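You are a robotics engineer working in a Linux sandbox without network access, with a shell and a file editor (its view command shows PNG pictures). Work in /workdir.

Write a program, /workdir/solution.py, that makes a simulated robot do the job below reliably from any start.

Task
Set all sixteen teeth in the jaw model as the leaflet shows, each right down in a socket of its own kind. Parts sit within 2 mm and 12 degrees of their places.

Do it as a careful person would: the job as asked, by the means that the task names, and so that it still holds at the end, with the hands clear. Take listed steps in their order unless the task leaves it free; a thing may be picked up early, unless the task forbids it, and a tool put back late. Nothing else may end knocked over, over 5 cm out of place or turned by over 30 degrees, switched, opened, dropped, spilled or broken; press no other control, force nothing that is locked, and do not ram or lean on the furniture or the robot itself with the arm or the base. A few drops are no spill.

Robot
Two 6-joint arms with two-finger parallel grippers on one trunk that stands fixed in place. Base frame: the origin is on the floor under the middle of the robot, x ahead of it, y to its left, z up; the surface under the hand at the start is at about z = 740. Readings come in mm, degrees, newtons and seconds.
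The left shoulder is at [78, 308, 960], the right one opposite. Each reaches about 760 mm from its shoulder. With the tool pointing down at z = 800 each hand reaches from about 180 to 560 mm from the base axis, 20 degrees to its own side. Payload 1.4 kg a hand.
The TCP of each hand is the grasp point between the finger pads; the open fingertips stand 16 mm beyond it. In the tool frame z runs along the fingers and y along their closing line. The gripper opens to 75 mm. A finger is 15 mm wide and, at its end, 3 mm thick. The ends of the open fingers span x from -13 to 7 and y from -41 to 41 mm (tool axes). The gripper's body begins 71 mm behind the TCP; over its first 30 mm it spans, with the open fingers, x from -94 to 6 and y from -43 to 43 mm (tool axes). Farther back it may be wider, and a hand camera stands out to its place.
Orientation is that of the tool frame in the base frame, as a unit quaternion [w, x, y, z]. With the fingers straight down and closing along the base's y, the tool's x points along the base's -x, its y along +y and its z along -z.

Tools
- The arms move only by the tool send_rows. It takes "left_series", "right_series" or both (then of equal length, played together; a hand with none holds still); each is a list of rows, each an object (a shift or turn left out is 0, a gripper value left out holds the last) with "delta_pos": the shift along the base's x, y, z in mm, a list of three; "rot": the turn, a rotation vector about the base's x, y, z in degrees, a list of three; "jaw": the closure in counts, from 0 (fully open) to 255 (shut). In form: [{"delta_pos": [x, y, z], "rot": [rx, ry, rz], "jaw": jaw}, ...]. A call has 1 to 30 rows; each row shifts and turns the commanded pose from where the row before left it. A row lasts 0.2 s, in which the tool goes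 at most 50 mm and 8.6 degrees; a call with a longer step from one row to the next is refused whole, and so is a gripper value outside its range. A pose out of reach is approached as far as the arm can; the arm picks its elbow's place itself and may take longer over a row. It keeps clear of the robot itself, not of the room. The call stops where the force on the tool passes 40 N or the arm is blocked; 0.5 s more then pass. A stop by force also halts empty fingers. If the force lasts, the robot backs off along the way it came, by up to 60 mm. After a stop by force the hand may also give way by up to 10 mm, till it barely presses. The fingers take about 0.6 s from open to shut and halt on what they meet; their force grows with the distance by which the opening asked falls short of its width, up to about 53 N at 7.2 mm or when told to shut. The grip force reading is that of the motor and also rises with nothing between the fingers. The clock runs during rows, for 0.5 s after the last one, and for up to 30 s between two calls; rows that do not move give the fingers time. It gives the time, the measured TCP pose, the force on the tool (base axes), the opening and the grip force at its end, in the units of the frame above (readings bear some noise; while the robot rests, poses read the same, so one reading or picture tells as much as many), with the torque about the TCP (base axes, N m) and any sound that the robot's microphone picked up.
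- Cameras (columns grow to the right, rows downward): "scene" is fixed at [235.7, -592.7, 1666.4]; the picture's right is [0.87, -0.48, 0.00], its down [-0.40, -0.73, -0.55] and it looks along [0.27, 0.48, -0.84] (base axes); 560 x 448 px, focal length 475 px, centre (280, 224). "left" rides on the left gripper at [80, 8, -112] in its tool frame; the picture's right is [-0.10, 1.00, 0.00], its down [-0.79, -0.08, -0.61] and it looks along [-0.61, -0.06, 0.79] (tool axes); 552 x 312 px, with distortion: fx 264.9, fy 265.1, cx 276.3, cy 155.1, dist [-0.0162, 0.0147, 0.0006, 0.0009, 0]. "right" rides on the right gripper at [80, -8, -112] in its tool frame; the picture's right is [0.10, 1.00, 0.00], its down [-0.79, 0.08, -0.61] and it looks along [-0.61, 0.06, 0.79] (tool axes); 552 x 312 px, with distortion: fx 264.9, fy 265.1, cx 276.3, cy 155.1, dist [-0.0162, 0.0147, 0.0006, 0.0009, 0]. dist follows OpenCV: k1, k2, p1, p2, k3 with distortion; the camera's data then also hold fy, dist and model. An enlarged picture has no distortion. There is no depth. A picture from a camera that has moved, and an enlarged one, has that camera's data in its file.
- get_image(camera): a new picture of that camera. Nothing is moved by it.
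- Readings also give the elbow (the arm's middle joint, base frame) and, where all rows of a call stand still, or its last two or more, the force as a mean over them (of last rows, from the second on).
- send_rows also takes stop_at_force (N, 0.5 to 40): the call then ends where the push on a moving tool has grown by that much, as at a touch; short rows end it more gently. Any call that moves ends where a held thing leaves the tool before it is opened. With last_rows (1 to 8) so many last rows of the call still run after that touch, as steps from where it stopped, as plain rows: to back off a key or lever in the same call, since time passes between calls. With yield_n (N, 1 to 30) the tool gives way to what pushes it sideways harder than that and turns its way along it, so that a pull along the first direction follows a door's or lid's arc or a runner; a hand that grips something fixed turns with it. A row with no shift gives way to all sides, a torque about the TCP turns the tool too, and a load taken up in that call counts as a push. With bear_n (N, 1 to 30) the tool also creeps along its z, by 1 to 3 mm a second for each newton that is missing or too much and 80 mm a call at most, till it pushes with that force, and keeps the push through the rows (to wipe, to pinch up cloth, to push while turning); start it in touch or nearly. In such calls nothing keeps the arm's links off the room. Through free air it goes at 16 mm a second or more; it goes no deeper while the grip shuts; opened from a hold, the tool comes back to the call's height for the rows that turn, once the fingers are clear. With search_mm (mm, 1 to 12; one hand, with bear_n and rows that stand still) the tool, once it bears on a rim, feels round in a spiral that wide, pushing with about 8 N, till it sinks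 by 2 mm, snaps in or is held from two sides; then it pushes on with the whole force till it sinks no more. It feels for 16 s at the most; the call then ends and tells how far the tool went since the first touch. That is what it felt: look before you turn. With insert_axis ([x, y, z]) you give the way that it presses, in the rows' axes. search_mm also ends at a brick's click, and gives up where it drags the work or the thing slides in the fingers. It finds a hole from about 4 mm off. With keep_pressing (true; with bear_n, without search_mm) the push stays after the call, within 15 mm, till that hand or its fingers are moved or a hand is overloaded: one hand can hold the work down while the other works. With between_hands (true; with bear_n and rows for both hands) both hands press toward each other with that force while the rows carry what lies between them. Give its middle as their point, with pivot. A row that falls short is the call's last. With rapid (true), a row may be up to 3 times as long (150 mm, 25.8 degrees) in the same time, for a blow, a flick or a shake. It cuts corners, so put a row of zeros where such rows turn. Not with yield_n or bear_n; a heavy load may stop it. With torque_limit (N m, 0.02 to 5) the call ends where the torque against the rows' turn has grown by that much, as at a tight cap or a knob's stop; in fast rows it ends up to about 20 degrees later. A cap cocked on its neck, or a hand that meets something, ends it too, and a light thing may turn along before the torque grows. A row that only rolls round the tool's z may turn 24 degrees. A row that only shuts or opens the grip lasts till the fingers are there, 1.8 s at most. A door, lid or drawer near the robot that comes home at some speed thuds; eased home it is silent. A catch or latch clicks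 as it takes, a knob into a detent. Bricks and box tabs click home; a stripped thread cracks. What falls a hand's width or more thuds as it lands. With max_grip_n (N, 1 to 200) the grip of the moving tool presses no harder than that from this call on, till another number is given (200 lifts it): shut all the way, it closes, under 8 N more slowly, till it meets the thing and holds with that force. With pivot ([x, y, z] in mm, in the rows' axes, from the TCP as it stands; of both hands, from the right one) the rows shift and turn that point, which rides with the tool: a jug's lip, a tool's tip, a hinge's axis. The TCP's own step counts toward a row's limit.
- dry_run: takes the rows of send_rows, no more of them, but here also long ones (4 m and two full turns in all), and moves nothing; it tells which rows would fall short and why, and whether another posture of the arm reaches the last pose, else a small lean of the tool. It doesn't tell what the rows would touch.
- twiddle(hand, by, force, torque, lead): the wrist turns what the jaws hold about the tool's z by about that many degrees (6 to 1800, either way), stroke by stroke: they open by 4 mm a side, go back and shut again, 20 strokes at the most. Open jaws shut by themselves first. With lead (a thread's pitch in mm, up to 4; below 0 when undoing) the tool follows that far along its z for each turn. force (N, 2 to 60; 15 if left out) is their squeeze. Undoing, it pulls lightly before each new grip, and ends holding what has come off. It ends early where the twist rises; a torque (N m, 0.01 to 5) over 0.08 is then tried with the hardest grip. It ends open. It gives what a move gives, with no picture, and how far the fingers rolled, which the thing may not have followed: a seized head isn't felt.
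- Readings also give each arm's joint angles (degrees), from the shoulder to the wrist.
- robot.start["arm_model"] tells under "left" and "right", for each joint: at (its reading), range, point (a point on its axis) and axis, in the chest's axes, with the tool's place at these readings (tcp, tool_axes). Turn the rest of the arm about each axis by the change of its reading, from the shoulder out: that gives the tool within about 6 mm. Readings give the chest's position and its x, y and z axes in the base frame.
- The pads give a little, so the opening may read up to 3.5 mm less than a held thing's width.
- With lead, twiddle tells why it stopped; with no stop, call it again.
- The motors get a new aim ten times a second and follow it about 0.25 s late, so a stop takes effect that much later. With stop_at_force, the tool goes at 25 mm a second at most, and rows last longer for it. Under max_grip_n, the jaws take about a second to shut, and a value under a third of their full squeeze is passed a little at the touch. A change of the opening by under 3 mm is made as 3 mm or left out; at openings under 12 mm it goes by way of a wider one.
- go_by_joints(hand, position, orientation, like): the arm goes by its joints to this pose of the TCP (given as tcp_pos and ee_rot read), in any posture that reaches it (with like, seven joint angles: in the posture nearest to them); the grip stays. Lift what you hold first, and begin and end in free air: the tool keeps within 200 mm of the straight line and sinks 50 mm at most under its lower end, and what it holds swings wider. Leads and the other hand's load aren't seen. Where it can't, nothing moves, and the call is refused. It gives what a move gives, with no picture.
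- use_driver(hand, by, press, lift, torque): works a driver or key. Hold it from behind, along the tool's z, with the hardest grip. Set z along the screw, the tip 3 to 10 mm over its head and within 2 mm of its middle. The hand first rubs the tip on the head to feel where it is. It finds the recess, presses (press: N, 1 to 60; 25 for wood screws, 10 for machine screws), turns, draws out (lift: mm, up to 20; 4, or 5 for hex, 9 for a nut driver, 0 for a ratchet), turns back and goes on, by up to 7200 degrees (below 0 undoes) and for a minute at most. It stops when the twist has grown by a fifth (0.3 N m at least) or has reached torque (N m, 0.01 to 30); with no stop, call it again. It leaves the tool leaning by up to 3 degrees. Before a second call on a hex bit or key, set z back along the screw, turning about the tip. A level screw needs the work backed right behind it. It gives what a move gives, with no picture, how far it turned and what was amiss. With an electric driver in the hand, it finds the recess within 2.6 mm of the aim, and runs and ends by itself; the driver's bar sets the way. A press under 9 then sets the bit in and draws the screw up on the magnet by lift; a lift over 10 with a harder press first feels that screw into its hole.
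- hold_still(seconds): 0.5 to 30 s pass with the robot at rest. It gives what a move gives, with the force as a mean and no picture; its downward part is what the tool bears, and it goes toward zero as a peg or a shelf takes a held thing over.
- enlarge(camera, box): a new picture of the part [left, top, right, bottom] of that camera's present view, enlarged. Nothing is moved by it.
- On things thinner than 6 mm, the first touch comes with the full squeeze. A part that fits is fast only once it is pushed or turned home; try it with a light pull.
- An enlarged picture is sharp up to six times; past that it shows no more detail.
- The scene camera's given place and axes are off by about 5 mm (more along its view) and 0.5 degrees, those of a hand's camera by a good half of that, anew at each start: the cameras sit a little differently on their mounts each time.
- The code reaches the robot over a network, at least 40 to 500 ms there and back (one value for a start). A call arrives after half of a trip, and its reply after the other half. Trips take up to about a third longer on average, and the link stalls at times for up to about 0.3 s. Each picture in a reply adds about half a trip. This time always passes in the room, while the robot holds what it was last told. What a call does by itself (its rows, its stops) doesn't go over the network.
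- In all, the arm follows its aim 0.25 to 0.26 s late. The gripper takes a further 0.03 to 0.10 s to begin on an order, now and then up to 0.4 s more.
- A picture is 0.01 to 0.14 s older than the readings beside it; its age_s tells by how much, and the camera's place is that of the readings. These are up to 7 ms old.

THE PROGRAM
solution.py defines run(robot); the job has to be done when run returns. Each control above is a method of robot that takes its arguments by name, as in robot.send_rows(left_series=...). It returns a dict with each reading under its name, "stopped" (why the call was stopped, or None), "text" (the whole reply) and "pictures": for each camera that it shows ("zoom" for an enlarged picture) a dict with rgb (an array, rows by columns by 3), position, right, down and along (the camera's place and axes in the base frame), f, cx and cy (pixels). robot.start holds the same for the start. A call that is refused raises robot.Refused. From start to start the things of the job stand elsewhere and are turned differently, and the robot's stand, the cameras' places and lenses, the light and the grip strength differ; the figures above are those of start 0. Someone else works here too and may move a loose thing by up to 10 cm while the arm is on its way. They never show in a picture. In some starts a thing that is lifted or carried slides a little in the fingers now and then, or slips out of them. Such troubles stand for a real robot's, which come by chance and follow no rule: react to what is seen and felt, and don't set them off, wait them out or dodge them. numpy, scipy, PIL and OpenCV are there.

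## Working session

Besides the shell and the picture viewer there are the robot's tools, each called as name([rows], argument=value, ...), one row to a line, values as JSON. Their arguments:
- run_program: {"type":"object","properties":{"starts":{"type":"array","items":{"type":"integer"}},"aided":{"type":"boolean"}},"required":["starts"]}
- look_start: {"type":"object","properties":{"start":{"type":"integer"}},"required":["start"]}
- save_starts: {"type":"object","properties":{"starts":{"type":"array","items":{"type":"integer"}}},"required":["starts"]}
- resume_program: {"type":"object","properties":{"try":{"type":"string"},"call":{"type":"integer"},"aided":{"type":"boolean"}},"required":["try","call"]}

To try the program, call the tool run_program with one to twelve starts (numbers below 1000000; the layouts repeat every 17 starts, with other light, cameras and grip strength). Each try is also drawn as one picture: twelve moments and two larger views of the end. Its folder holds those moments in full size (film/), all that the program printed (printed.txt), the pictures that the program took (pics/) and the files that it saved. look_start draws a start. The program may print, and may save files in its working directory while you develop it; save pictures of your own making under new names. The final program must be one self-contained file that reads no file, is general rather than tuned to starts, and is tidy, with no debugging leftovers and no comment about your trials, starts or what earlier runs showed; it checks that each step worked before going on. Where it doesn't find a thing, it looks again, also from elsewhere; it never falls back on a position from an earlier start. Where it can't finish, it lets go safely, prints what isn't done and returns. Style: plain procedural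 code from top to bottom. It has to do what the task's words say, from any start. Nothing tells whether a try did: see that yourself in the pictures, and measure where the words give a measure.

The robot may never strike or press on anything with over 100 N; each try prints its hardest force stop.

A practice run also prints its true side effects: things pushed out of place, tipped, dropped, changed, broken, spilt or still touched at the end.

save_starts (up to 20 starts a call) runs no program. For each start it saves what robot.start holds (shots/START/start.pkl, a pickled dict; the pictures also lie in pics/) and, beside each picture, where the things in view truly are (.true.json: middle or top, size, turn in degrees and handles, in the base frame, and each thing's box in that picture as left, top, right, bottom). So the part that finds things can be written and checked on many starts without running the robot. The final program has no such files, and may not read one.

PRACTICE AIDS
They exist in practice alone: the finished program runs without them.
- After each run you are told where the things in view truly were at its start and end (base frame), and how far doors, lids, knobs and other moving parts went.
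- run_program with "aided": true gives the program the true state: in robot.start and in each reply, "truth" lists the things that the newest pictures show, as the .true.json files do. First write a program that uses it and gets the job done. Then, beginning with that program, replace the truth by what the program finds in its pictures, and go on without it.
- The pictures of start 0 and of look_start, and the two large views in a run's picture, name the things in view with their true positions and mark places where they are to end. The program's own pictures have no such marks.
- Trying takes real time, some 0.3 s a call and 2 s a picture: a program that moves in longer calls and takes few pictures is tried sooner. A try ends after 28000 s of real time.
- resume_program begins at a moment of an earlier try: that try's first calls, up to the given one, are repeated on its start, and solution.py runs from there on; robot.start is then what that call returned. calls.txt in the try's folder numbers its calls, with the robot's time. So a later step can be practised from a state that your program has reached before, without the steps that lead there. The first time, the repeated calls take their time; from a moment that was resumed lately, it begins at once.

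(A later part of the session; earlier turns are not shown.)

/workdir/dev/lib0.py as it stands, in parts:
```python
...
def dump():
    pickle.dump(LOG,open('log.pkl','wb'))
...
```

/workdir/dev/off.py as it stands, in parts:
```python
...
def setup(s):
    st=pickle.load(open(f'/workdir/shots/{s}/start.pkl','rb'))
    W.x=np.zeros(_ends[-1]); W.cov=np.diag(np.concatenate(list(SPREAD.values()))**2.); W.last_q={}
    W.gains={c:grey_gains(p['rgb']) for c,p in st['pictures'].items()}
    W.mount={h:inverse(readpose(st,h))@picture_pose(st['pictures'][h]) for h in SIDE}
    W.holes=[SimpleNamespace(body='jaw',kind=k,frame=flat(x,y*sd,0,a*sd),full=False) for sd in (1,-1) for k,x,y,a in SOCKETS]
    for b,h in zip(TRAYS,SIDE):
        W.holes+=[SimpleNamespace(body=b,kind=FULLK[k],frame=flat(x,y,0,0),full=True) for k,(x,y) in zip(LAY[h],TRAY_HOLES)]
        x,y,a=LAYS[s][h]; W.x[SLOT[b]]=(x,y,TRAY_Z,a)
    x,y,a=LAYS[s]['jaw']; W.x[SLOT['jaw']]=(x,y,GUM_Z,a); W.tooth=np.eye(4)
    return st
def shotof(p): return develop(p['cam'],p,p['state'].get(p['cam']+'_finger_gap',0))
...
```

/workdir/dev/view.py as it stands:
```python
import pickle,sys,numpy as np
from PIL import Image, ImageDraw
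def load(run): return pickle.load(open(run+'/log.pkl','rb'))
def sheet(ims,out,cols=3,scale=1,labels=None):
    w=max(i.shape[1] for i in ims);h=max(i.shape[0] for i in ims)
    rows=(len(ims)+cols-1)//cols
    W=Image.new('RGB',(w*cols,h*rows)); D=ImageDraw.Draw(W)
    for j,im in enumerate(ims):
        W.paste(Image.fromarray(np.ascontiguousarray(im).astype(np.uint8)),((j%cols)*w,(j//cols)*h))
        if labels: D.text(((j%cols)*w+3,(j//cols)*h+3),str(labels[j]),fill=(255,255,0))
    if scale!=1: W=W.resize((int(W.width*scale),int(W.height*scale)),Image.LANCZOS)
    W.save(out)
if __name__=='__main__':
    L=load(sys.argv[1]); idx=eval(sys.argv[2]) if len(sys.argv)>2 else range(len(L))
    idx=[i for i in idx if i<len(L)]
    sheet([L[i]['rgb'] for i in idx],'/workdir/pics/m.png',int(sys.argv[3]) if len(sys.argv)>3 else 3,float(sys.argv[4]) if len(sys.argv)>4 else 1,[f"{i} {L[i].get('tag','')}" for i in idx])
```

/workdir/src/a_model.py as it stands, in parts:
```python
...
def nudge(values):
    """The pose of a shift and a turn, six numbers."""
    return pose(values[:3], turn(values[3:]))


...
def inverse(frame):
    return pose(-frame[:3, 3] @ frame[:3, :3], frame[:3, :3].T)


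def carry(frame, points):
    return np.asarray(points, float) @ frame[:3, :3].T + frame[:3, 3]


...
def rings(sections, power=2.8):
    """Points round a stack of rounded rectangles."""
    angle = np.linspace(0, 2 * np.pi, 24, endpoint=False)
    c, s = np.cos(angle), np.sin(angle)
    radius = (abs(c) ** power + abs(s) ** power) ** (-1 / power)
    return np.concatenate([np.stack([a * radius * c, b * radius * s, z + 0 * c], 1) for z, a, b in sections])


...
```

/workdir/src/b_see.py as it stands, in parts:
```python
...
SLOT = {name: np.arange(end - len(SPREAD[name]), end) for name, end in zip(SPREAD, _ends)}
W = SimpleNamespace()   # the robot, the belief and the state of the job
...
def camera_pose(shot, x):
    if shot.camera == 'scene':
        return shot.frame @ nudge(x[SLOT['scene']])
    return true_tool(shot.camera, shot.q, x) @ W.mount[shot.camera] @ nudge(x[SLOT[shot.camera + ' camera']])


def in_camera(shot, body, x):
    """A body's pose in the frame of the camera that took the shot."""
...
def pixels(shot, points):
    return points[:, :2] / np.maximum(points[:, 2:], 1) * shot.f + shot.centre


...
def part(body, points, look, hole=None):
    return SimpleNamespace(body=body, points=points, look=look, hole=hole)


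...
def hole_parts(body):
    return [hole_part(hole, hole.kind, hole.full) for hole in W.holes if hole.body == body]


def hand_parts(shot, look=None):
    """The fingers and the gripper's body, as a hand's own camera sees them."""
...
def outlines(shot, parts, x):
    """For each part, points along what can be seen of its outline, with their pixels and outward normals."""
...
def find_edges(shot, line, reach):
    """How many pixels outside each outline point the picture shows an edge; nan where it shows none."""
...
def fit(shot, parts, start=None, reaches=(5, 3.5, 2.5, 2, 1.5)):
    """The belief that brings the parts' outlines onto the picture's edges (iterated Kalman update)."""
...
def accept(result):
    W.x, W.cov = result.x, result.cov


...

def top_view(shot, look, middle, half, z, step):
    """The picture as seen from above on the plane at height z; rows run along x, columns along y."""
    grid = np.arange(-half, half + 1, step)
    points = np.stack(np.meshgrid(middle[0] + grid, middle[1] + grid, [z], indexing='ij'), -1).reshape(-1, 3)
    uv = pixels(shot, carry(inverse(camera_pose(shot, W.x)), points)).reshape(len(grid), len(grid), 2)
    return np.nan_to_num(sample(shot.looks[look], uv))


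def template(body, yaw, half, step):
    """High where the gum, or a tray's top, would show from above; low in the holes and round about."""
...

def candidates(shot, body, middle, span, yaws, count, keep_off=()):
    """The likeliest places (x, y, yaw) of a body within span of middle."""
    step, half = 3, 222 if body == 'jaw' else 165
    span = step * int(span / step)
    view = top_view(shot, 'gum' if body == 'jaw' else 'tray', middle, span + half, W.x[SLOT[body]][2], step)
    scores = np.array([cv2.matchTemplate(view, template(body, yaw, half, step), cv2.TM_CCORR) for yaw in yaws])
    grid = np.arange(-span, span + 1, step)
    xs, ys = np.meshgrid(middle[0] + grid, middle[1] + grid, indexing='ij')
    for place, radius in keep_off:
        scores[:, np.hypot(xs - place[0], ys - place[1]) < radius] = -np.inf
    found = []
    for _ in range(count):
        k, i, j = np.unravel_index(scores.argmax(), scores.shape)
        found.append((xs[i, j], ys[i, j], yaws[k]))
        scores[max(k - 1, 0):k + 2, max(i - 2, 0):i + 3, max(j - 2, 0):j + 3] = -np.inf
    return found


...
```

View /workdir/pics/m.png

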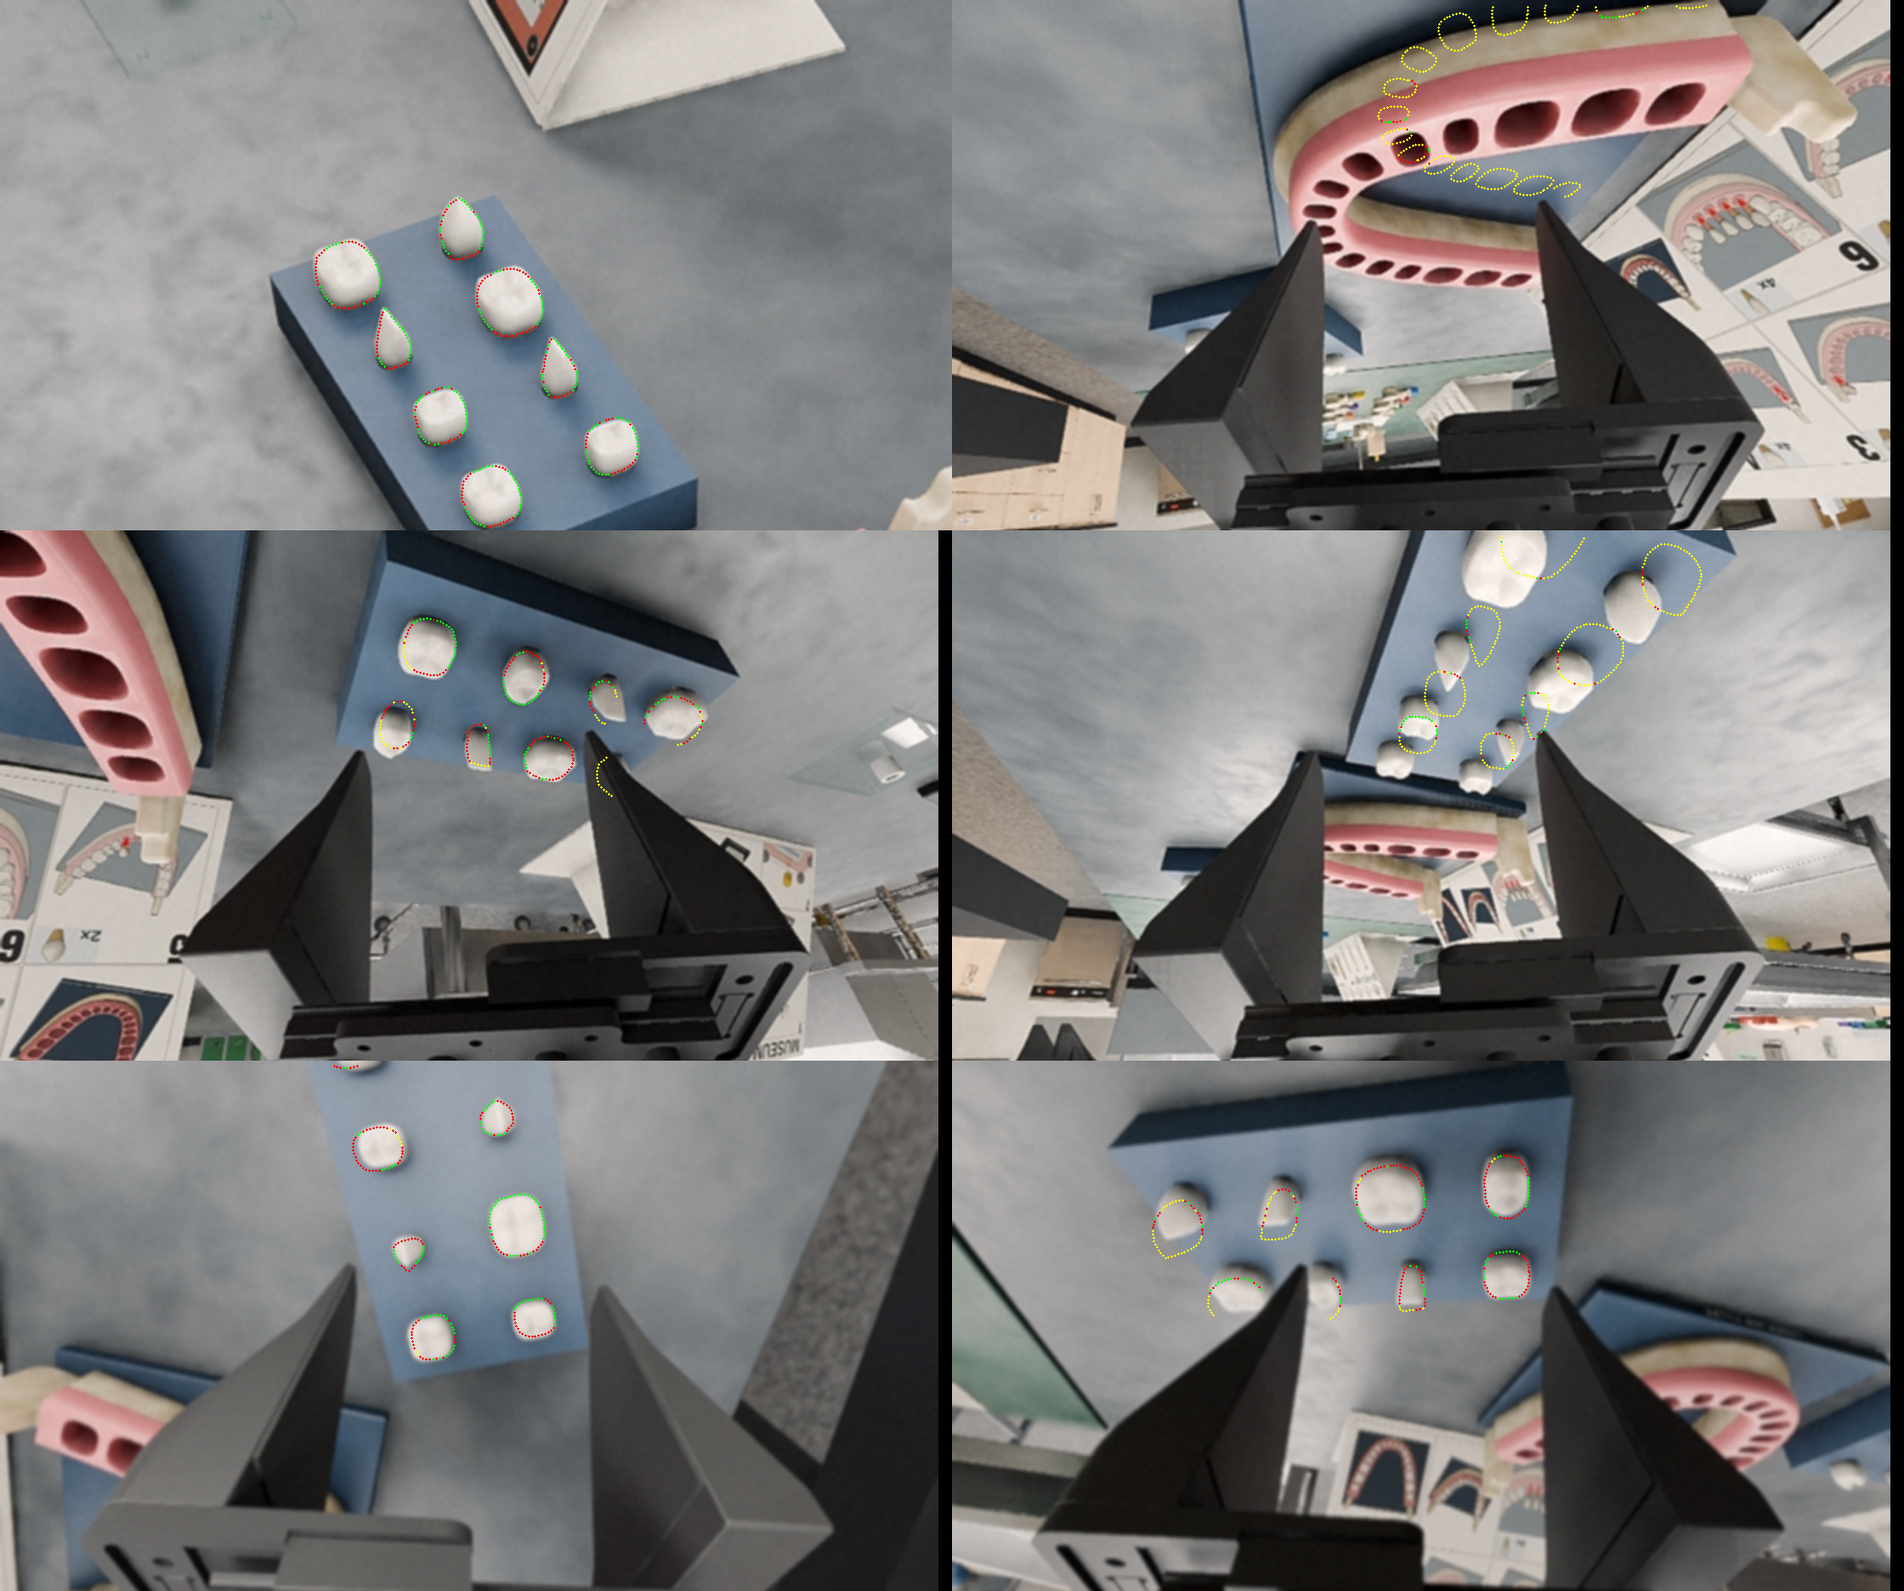

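```bash
cd /workdir; python3 - <<'E'
s=open('src/b_see.py').read()
s=s.replace("def top_view(shot, look, middle, half, z, step):","def top_view(shot, x, look, middle, half, z, step):").replace("carry(inverse(camera_pose(shot, W.x)), points)","carry(inverse(camera_pose(shot, x)), points)")
i=s.index("def candidates(")
s=s[:i]+'''def likeliest(shot, x, body, span, yaws, keep_off=()):
    """The belief x with the body put where the picture most looks like it, within span of its place."""
    step, half = 3, 222 if body == 'jaw' else 165
    span, middle = step * int(span / step), x[SLOT[body]]
    view = top_view(shot, x, 'gum' if body == 'jaw' else 'tray', middle, span + half, middle[2], step)
    scores = np.array([cv2.matchTemplate(view, template(body, yaw, half, step), cv2.TM_CCORR) for yaw in yaws])
    grid = np.arange(-span, span + 1, step)
    xs, ys = np.meshgrid(middle[0] + grid, middle[1] + grid, indexing='ij')
    for place, radius in keep_off:
        scores[:, np.hypot(xs - place[0], ys - place[1]) < radius] = -np.inf
    k, i, j = np.unravel_index(scores.argmax(), scores.shape)
    x = x.copy()
    x[SLOT[body]] = xs[i, j], ys[i, j], middle[2], yaws[k]
    return x


def lock_on(shot, body, parts, enough=0.85, tries=40):
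    """Fit a body that may be centimetres from where it is believed, from many guesses."""
    best = None
    for attempt in range(tries):
        guess = W.random.multivariate_normal(W.x, W.cov, check_valid='ignore') if attempt else W.x
        guess = likeliest(shot, guess, body, 48, guess[SLOT[body]][3] + np.arange(-10, 11, 2.5))
        guess[SLOT[body][:2]] += W.random.normal(0, 3, 2)
        result = fit(shot, parts, guess, (9, 7, 5, 3.5, 2.5, 2, 1.5))
        if best is None or result.share * result.count > best.share * best.count:
            best = result
        if best.share > enough:
            break
    best.attempt = attempt
    return best

'''
open('src/b_see.py','w').write(s)
s=open('dev/off.py').read().replace("W.last_q={}","W.last_q={}; W.random=np.random.default_rng(0)"); open('dev/off.py','w').write(s)
E
cat > dev/t3.py <<'E'
exec(open('/workdir/dev/off.py').read())
ims=[]; keep=[]
for s in (0,2,7,16):
    setup(s); L=load(f'/workdir/runs/008_start{s}')
    first=set(); txt=''
    for i in [3,4,25]+list(range(12,25))+list(range(5,12))+list(range(33,46))+list(range(26,33)):
        p=L[i]; sh=shotof(p); t0=time.time()
        body='jaw' if p['tag']=='jaw' else TRAYS[0] if 'left' in p['tag']+p['cam'] else TRAYS[1]
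        parts=hole_parts(body)+hand_parts(sh); x0=W.x.copy()
        if (p['cam'],body) not in first:
            first.add((p['cam'],body)); r=lock_on(sh,body,parts,.85 if body=='jaw' else float(sys.argv[1])); txt+=f"\n {p['cam']} {body} att {r.attempt}:"
        else: r=fit(sh,parts,None,(8,5,3.5,2.5,2,1.5))
        d=(inverse(in_camera(sh,body,x0))@in_camera(sh,body,r.x)); c=np.array([80,0,0.]) if body=='jaw' else np.zeros(3)
        txt+=f" {r.share:.2f}/{np.linalg.norm(carry(d,c)-c):.0f}"
        if r.share>.35: accept(r)
        if body!='jaw' and r.share>.45: keep.append((s,i,body,in_camera(sh,body,r.x)))
    print(s,txt)
    print({k:W.x[v].round(1).tolist() for k,v in SLOT.items()})
pickle.dump(keep,open('/workdir/dev/keep.pkl','wb'))
E
python3 dev/t3.py 0.5
```

```text
0 
 scene jaw att 0: 1.00/2
 scene tray 1 att 0: 0.52/5
 scene tray 2 att 0: 0.86/6
 left jaw att 20: 0.98/30 1.00/3 0.95/1 0.84/2 0.99/2 0.98/3 0.82/2 0.83/5 0.87/2 0.95/1 1.00/2 0.97/1 1.00/2
 left tray 1 att 0: 0.62/8 0.64/2 0.68/4 0.78/7 0.67/5 0.60/7 0.48/3
 right jaw att 6: 0.96/13 0.98/3 0.98/2 1.00/6 0.99/2 0.99/1 1.00/2 0.98/1 0.98/2 0.99/2 0.98/1 0.99/2 0.98/2
 right tray 2 att 0: 0.53/4 0.60/4 0.58/2 0.62/3 0.63/3 0.58/3 0.60/2
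{'scene': [2.9, 4.0, -0.8, -0.0, -0.3, 0.1], 'tooth': [0.0, 0.0, 0.0, 0.0, 0.0, 0.0], 'jaw': [503.1, -58.6, 794.9, -7.4], 'tray 1': [596.2, 235.5, 775.3, -91.5], 'tray 2': [415.7, -358.4, 775.8, -73.5], 'left joints': [0.5, -0.4, -0.7, 3.6, -0.2, -2.7], 'left base': [8.9, 5.1, -10.0, 0.1, -0.1, -0.0], 'left camera': [-0.0, -3.1, -6.6, -0.2, -0.1, -0.1], 'right joints': [0.2, 0.1, 0.5, -1.8, 2.2, -0.3], 'right base': [-5.2, 3.7, -1.0, -0.1, -0.1, 0.0], 'right camera': [-2.7, -3.3, 7.0, -0.2, 0.0, 0.1]}
2 
 scene jaw att 0: 1.00/2
 scene tray 1 att 0: 0.66/11
 scene tray 2 att 0: 0.67/14
 left jaw att 0: 1.00/12 0.99/3 0.99/3 1.00/2 1.00/2 1.00/2 0.99/3 1.00/3 1.00/3 0.99/1 1.00/2 1.00/1 0.99/0
 left tray 1 att 0: 0.55/10 0.63/2 0.60/3 0.54/4 0.66/4 0.67/3 0.67/2
 right jaw att 24: 1.00/26 1.00/3 1.00/2 1.00/1 1.00/2 1.00/3 0.99/2 1.00/0 1.00/2 1.00/1 1.00/1 1.00/1 1.00/2
 right tray 2 att 0: 0.66/11 0.57/3 0.65/4 0.58/2 0.60/2 0.65/6 0.64/4
{'scene': [0.3, 5.3, -2.6, -0.1, 0.4, 0.2], 'tooth': [0.0, 0.0, 0.0, 0.0, 0.0, 0.0], 'jaw': [522.5, 27.5, 795.8, 3.8], 'tray 1': [540.5, 332.8, 775.1, -79.1], 'tray 2': [502.4, -274.3, 775.1, -79.3], 'left joints': [-0.6, -0.1, 0.3, 0.5, 1.5, 3.0], 'left base': [-0.7, -3.9, 0.8, -0.1, 0.3, -0.0], 'left camera': [-1.2, -1.9, -0.3, 0.1, -0.1, -0.1], 'right joints': [0.4, 0.7, -1.0, 2.9, -1.0, -2.0], 'right base': [13.5, -7.6, -5.5, -0.2, -0.2, 0.0], 'right camera': [-0.6, -4.0, -0.3, -0.2, 0.1, 0.0]}
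7 
 scene jaw att 0: 0.97/1
 scene tray 1 att 39: 0.22/7
 scene tray 2 att 0: 0.64/10
 left jaw att 0: 1.00/9 1.00/11 1.00/3 1.00/3 1.00/2 1.00/2 0.97/1 0.99/2 0.98/2 0.95/3 1.00/2 1.00/1 1.00/2
 left tray 1 att 0: 0.66/10 0.63/3 0.65/1 0.54/2 0.69/1 0.67/2 0.68/3
 right jaw att 39: 0.18/73 0.13/0 0.12/9 0.13/1 0.17/6 0.07/11 0.10/5 0.11/17 0.08/11 0.13/3 0.08/13 0.10/12 0.09/11
 right tray 2 att 0: 0.75/12 0.78/6 0.79/3 0.65/2 0.79/2 0.76/2 0.79/3
{'scene': [4.3, 4.2, -3.0, -0.1, 0.0, 0.0], 'tooth': [0.0, 0.0, 0.0, 0.0, 0.0, 0.0], 'jaw': [478.3, 113.7, 794.7, 13.3], 'tray 1': [469.0, 441.2, 775.2, -41.6], 'tray 2': [470.1, -181.6, 776.1, -88.4], 'left joints': [-0.9, -0.1, 1.4, 2.8, -3.8, 2.1], 'left base': [19.9, 1.3, 1.7, 0.2, -0.1, -0.1], 'left camera': [3.6, -3.5, -2.2, -0.2, 0.1, -0.0], 'right joints': [-0.8, 0.4, 0.4, 0.0, 0.1, 0.8], 'right base': [1.6, 0.5, 0.2, 0.1, -0.0, -0.0], 'right camera': [-3.3, -1.9, -3.1, -0.4, -0.1, 0.0]}
16 
 scene jaw att 0: 1.00/9
 scene tray 1 att 0: 0.54/10
 scene tray 2 att 39: 0.09/51
 left jaw att 0: 1.00/15 1.00/2 0.99/1 1.00/2 1.00/1 0.99/3 0.99/1 1.00/6 0.99/4 0.99/2 1.00/1 1.00/3 1.00/2
 left tray 1 att 0: 0.66/5 0.66/3 0.64/3 0.66/5 0.65/5 0.59/5 0.72/4
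 right jaw att 1: 1.00/21 1.00/1 0.99/3 0.99/2 0.99/4 1.00/2 1.00/4 0.99/3 0.99/2 1.00/5 0.98/6 1.00/2 0.98/3
 right tray 2 att 0: 0.57/4 0.61/8 0.50/7 0.47/4 0.50/1 0.54/5 0.47/4
{'scene': [0.2, 2.4, -10.1, 0.1, -0.3, 0.3], 'tooth': [0.0, 0.0, 0.0, 0.0, 0.0, 0.0], 'jaw': [505.0, -57.1, 795.3, -6.1], 'tray 1': [518.9, 248.5, 775.5, -127.2], 'tray 2': [425.2, -355.2, 775.2, -119.5], 'left joints': [-0.2, 0.7, -0.7, -0.5, -0.4, 1.7], 'left base': [0.9, 11.9, -3.5, 0.4, -0.3, 0.0], 'left camera': [2.5, -0.7, -1.2, 0.0, -0.2, -0.2], 'right joints': [-0.6, 0.7, -0.9, 4.3, -0.6, -0.8], 'right base': [16.2, -3.8, -8.0, -0.4, -0.2, 0.1], 'right camera': [0.3, -1.8, -2.6, -0.2, -0.1, -0.1]}
```

```bash
cd /workdir; cat > dev/t4.py <<'E'
exec(open('/workdir/dev/off.py').read())
ims=[]
for s,i,body in ((7,33,'jaw'),(0,12,'jaw'),(7,4,TRAYS[0]),(16,25,TRAYS[1])):
    setup(s); L=load(f'/workdir/runs/008_start{s}'); sh=shotof(L[i]); o=W.x[SLOT[body]]
    ims.append(L[i]['rgb'])
    v=top_view(sh,W.x,'gum' if body=='jaw' else 'tray',o,222,o[2],1); t=template(body,o[3],222,1)
    x=likeliest(sh,W.x,body,48,o[3]+np.arange(-10,11,2.5)); print(o,x[SLOT[body]])
    ims.append(np.stack([v*255,v*255,(t+1.5)*100],-1))
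sheet(ims,'/workdir/pics/m.png',4,.8)
E
python3 dev/t4.py
```

```text
[486.4 112.6 795.   13.5] [444.4 160.6 795.   23.5]
[508.7785545  -56.86615192 795.          -8.        ] [541.7785545  -14.86615192 795.           2.        ]
[467.46347422 448.12029569 775.5        -41.        ] [476.46347422 445.12029569 775.5        -41.        ]
[ 425.92116168 -358.15578987  775.5        -120.        ] [ 401.92116168 -406.15578987  775.5        -112.5       ]
```

View /workdir/pics/m.png

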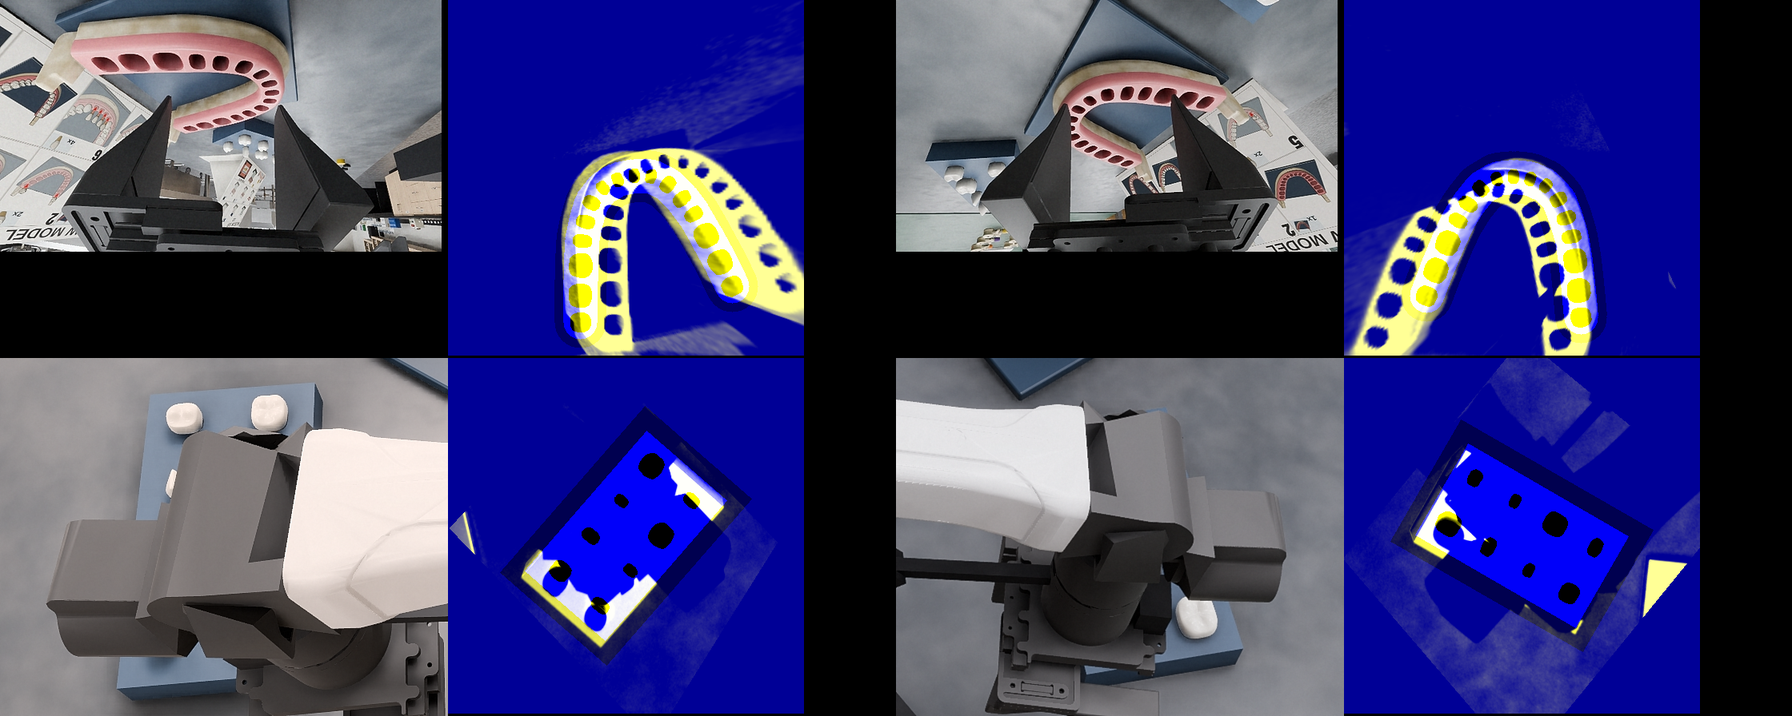

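```bash
cd /workdir; python3 - <<'E'
import sys; sys.path.insert(0,'dev')
from view import *
for r in ('005','007'):
    L=load(f'runs/{r}_start0')
    print(r,'; '.join(f"{i} {p['cam'][0]} {p['tag']} f{p['f']:.0f}" for i,p in enumerate(L)))
E
python3 dev/view.py runs/007_start0 "range(0,24)" 4 0.8
```

```text
005 0 s  f475; 1 r  f265; 2 r  f265; 3 r  f265; 4 r  f527; 5 r  f265; 6 r  f527; 7 r  f265; 8 r  f527; 9 r  f265; 10 r  f527; 11 r  f265; 12 r  f527; 13 r  f265; 14 r  f265; 15 r  f527; 16 r  f265; 17 r  f265; 18 r  f527; 19 r  f265; 20 r  f265; 21 r  f527; 22 r  f265; 23 r  f265; 24 r  f527; 25 r  f265; 26 r  f265; 27 r  f527; 28 r  f265; 29 r  f527; 30 r  f265; 31 r  f527; 32 s  f475; 33 s  f1064
007 0 l gap 75 f792; 1 r gap 75 f792; 2 l gap 50 f792; 3 r gap 50 f792; 4 l gap 25 f792; 5 r gap 25 f792; 6 l gap 10 f792; 7 r gap 10 f792; 8 r incisor f265; 9 r incisor f265; 10 r incisor gripped f792; 11 r incisor lifted f792; 12 l incisor f265; 13 l incisor 0 f845; 14 l incisor 45 f845; 15 l incisor 90 f845; 16 r incisor held f792; 17 r incisor half in f792; 18 r incisor dropped f792; 19 r molar f265; 20 r molar f265; 21 r molar gripped f792; 22 r molar lifted f792; 23 l molar 0 f845; 24 l molar 45 f845; 25 l molar 90 f845; 26 r molar held f792; 27 r molar half in f792; 28 r molar dropped f792; 29 r canine f265; 30 r canine f265; 31 r canine gripped f792; 32 r canine lifted f792; 33 l canine 0 f845; 34 l canine 45 f845; 35 l canine 90 f845; 36 r canine held f792; 37 r canine half in f792; 38 r canine dropped f792; 39 r premolar f265; 40 r premolar f265; 41 r premolar gripped f792; 42 r premolar lifted f792; 43 l premolar 0 f845; 44 l premolar 45 f845; 45 l premolar 90 f845; 46 r premolar held f792; 47 r premolar half in f792; 48 r premolar dropped f792; 49 r wisdom f265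; 50 r wisdom f265; 51 r wisdom gripped f792; 52 r wisdom lifted f792; 53 l wisdom 0 f845; 54 l wisdom 45 f845; 55 l wisdom 90 f845; 56 r wisdom held f792; 57 r wisdom half in f792; 58 r wisdom dropped f792
```

View /workdir/pics/m.png

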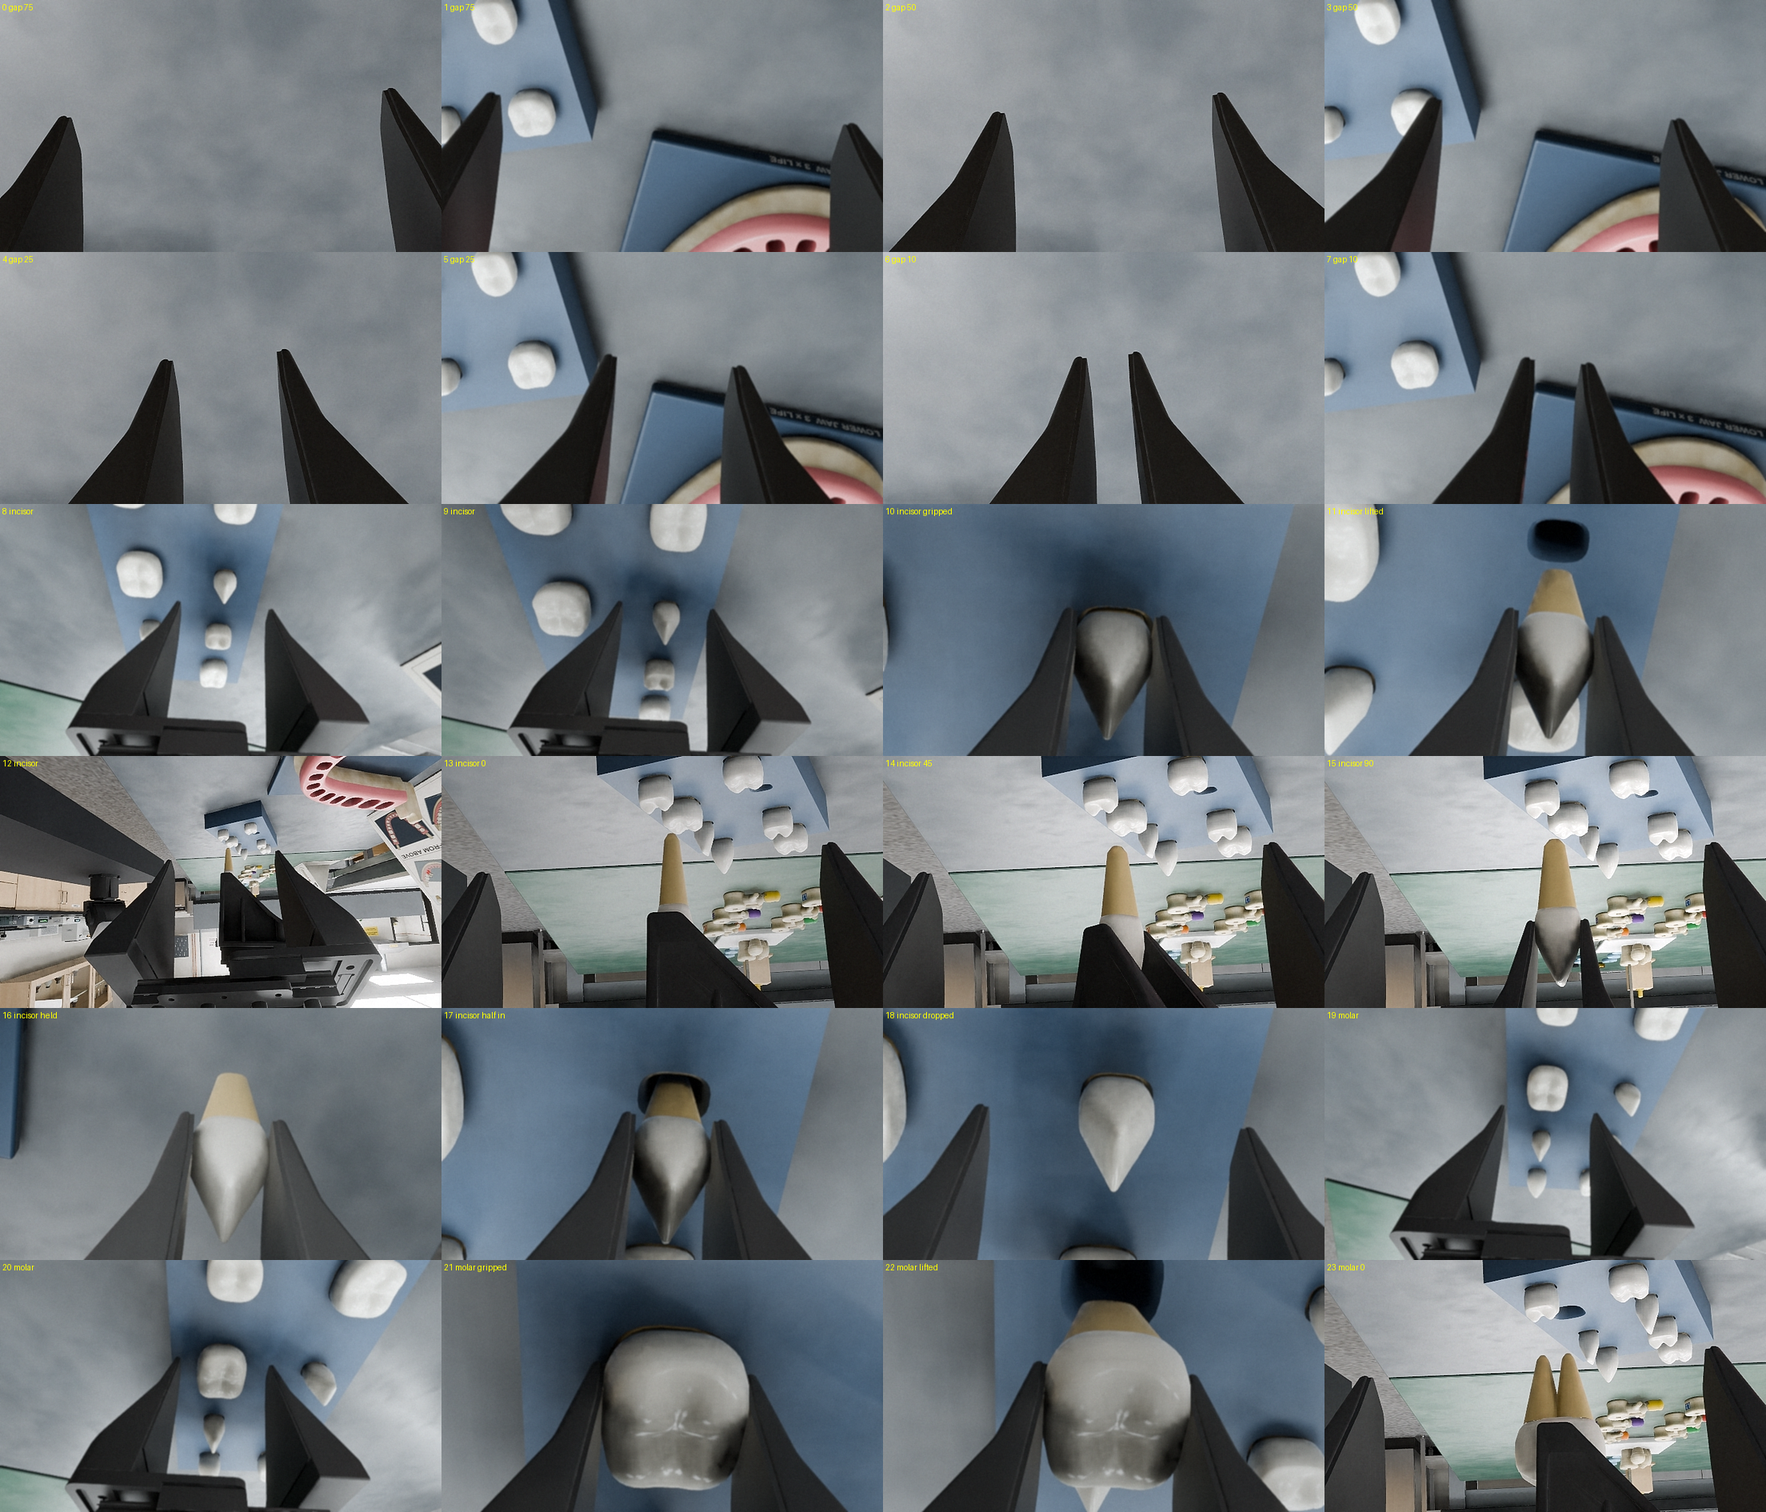

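```bash
cd /workdir; cat > dev/ba.py <<'E'
exec(open('/workdir/dev/off.py').read())
from scipy.optimize import least_squares
from scipy.sparse import lil_matrix
keep=pickle.load(open('/workdir/dev/keep.pkl','rb'))
items=[]
for s in (0,2,7,16):
    setup(s); L=load(f'/workdir/runs/008_start{s}')
    for (s_,i,body,T) in keep:
        if s_==s:
            sh=shotof(L[i]); sh.looks={'crown':sh.looks['crown']}; sh.rgb=None
            items.append(dict(sh=sh,T=T,holes=[h for h in W.holes if h.body==body],tool=None if sh.camera=='scene' else in_camera(sh,'tool',W.x)))
# close views of run 007
setup(0); L8=load('/workdir/runs/008_start0'); L=load('/workdir/runs/007_start0')
for i in [3,25]+list(range(33,46))+list(range(26,33)):
    sh=shotof(L8[i]); body='jaw' if L8[i]['tag']=='jaw' else TRAYS[1]; parts=hole_parts(body)+hand_parts(sh)
    accept(lock_on(sh,body,parts,.85) if i==33 else fit(sh,parts,None,(9,7,5,3,2)))
for i in (8,9,18,19,20,28,29,30,38,39,40,48,49,50,58):
    sh=shotof(L[i]); r=fit(sh,hole_parts(TRAYS[1])+hand_parts(sh),None,(9,7,5,3,2,2)); print(i,round(r.share,2),end='; ')
    if i%10!=8 or i==8: accept(r)
    hs=[h for h in W.holes if h.body==TRAYS[1]]
    if i%10==8 and i!=8: hs=[max(r.lines,key=lambda l:len(l.uv)*l.share).part.hole]
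    items.append(dict(sh=sh,T=in_camera(sh,TRAYS[1],r.x),holes=hs,tool=in_camera(sh,'tool',W.x)))
print(len(items))
C0=np.array([CROWN[k] for k in ORDER],float); pw=np.full(5,2.8); C=C0.copy(); bias=0
cur={}
in_camera=lambda sh,body,x:cur[body]
for it,reach in enumerate((2.5,2,1.5,1.5)):
    M=[]
    for j,d in enumerate(items):
        sh=d['sh']; cur.update(tool=d['tool'],t=d['T'])
        parts=[part('t',carry(h.frame,rings(C[ORDER.index(h.kind)],pw[ORDER.index(h.kind)])),'crown',h) for h in d['holes']]+hand_parts(sh)
        for l in outlines(sh,parts,None):
            o=find_edges(sh,l,reach); g=np.isfinite(o); g[1::2]=False
            if g.sum(): M.append((j,ORDER.index(l.part.hole.kind),l.part.hole.frame,l.normal[g],((l.uv[g]*l.normal[g]).sum(1)+o[g]),np.hypot(.6,.5*l.scale)))
    def res(x):
        c=C0.copy(); c[:,:,1:]=x[:70].reshape(5,7,2); P=[rings(c[k],x[70+k]) for k in range(5)]
        Ts=[nudge(x[76+6*j:82+6*j]*[1,1,1,.2,.2,.2])@d['T'] for j,d in enumerate(items)]
        r=[((n@pixels(items[j]['sh'],carry(Ts[j]@F,P[k])).T).max(1)+x[75]-e)/w for j,k,F,n,e,w in M]
        return np.concatenate(r+[(x[:70]-C0[:,:,1:].ravel())*1.0,(x[70:75]-2.8)*2,[x[75]],x[76:]*.2])
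    x0=np.r_[C[:,:,1:].ravel(),pw,bias,np.zeros(6*len(items))]; n=sum(len(m[4]) for m in M)
    Sp=lil_matrix((n+len(x0),len(x0))); a=0
    for j,k,F,nn,e,w in M:
        b=a+len(e); Sp[a:b,14*k:14*k+14]=1; Sp[a:b,70+k]=1; Sp[a:b,75]=1; Sp[a:b,76+6*j:82+6*j]=1; a=b
    for k in range(len(x0)): Sp[n+k,k]=1
    r=least_squares(res,x0,jac_sparsity=Sp,loss='soft_l1',f_scale=.5,max_nfev=12,diff_step=None,x_scale='jac')
    x=r.x; C[:,:,1:]=x[:70].reshape(5,7,2); pw=x[70:75]; bias=x[75]
    for j,d in enumerate(items): d['T']=nudge(x[76+6*j:82+6*j]*[1,1,1,.2,.2,.2])@d['T']
    print(it,n,np.median(np.abs(r.fun[:n])).round(3),pw.round(2),round(bias,2),flush=True)
for k in range(5): print(ORDER[k],[tuple(v) for v in C[k].round(1).tolist()])
E
time python3 dev/ba.py
```

```text
8 0.57; 9 0.71; 18 0.91; 19 0.7; 20 0.75; 28 0.84; 29 0.77; 30 0.77; 38 1.0; 39 0.62; 40 0.7; 48 0.87; 49 0.56; 50 0.61; 58 0.84; 77
0 11606 0.291 [3.15 3.1  2.7  2.5  2.43] 0.17
1 11723 0.264 [3.24 3.22 2.77 2.5  2.54] 0.17
2 11775 0.256 [3.25 3.23 2.78 2.5  2.55] 0.18
3 11786 0.259 [3.25 3.23 2.78 2.5  2.56] 0.18
wisdom tooth [(0.0, 8.0, 9.3), (3.0, 12.8, 12.5), (7.5, 13.5, 13.8), (12.0, 13.5, 13.4), (16.0, 12.9, 12.9), (19.0, 9.4, 9.7), (21.0, 5.7, 7.5)]
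molar [(0.0, 14.8, 11.1), (3.5, 16.0, 14.8), (8.0, 16.9, 15.8), (13.0, 17.1, 15.1), (17.0, 16.3, 15.0), (20.5, 13.0, 11.9), (23.0, 8.6, 7.4)]
premolar [(0.0, 8.0, 7.4), (4.0, 10.2, 12.0), (9.0, 10.8, 12.9), (14.5, 11.0, 12.7), (19.5, 9.1, 12.1), (23.5, 3.1, 9.1), (26.0, -0.0, 5.6)]
canine [(0.0, 7.0, 6.5), (5.0, 9.4, 10.8), (12.0, 10.6, 11.2), (18.0, 10.8, 9.7), (25.0, 8.2, 6.4), (30.0, 4.5, 3.4), (33.8, 0.8, 0.7)]
incisor [(0.0, 6.4, 5.1), (4.0, 6.7, 8.8), (10.0, 7.5, 9.2), (16.0, 8.0, 7.4), (22.0, 8.4, 4.3), (26.5, 8.2, 2.6), (29.0, 6.8, 0.4)]
real	0m14.551s
user	0m19.473s
sys	0m0.363s
```

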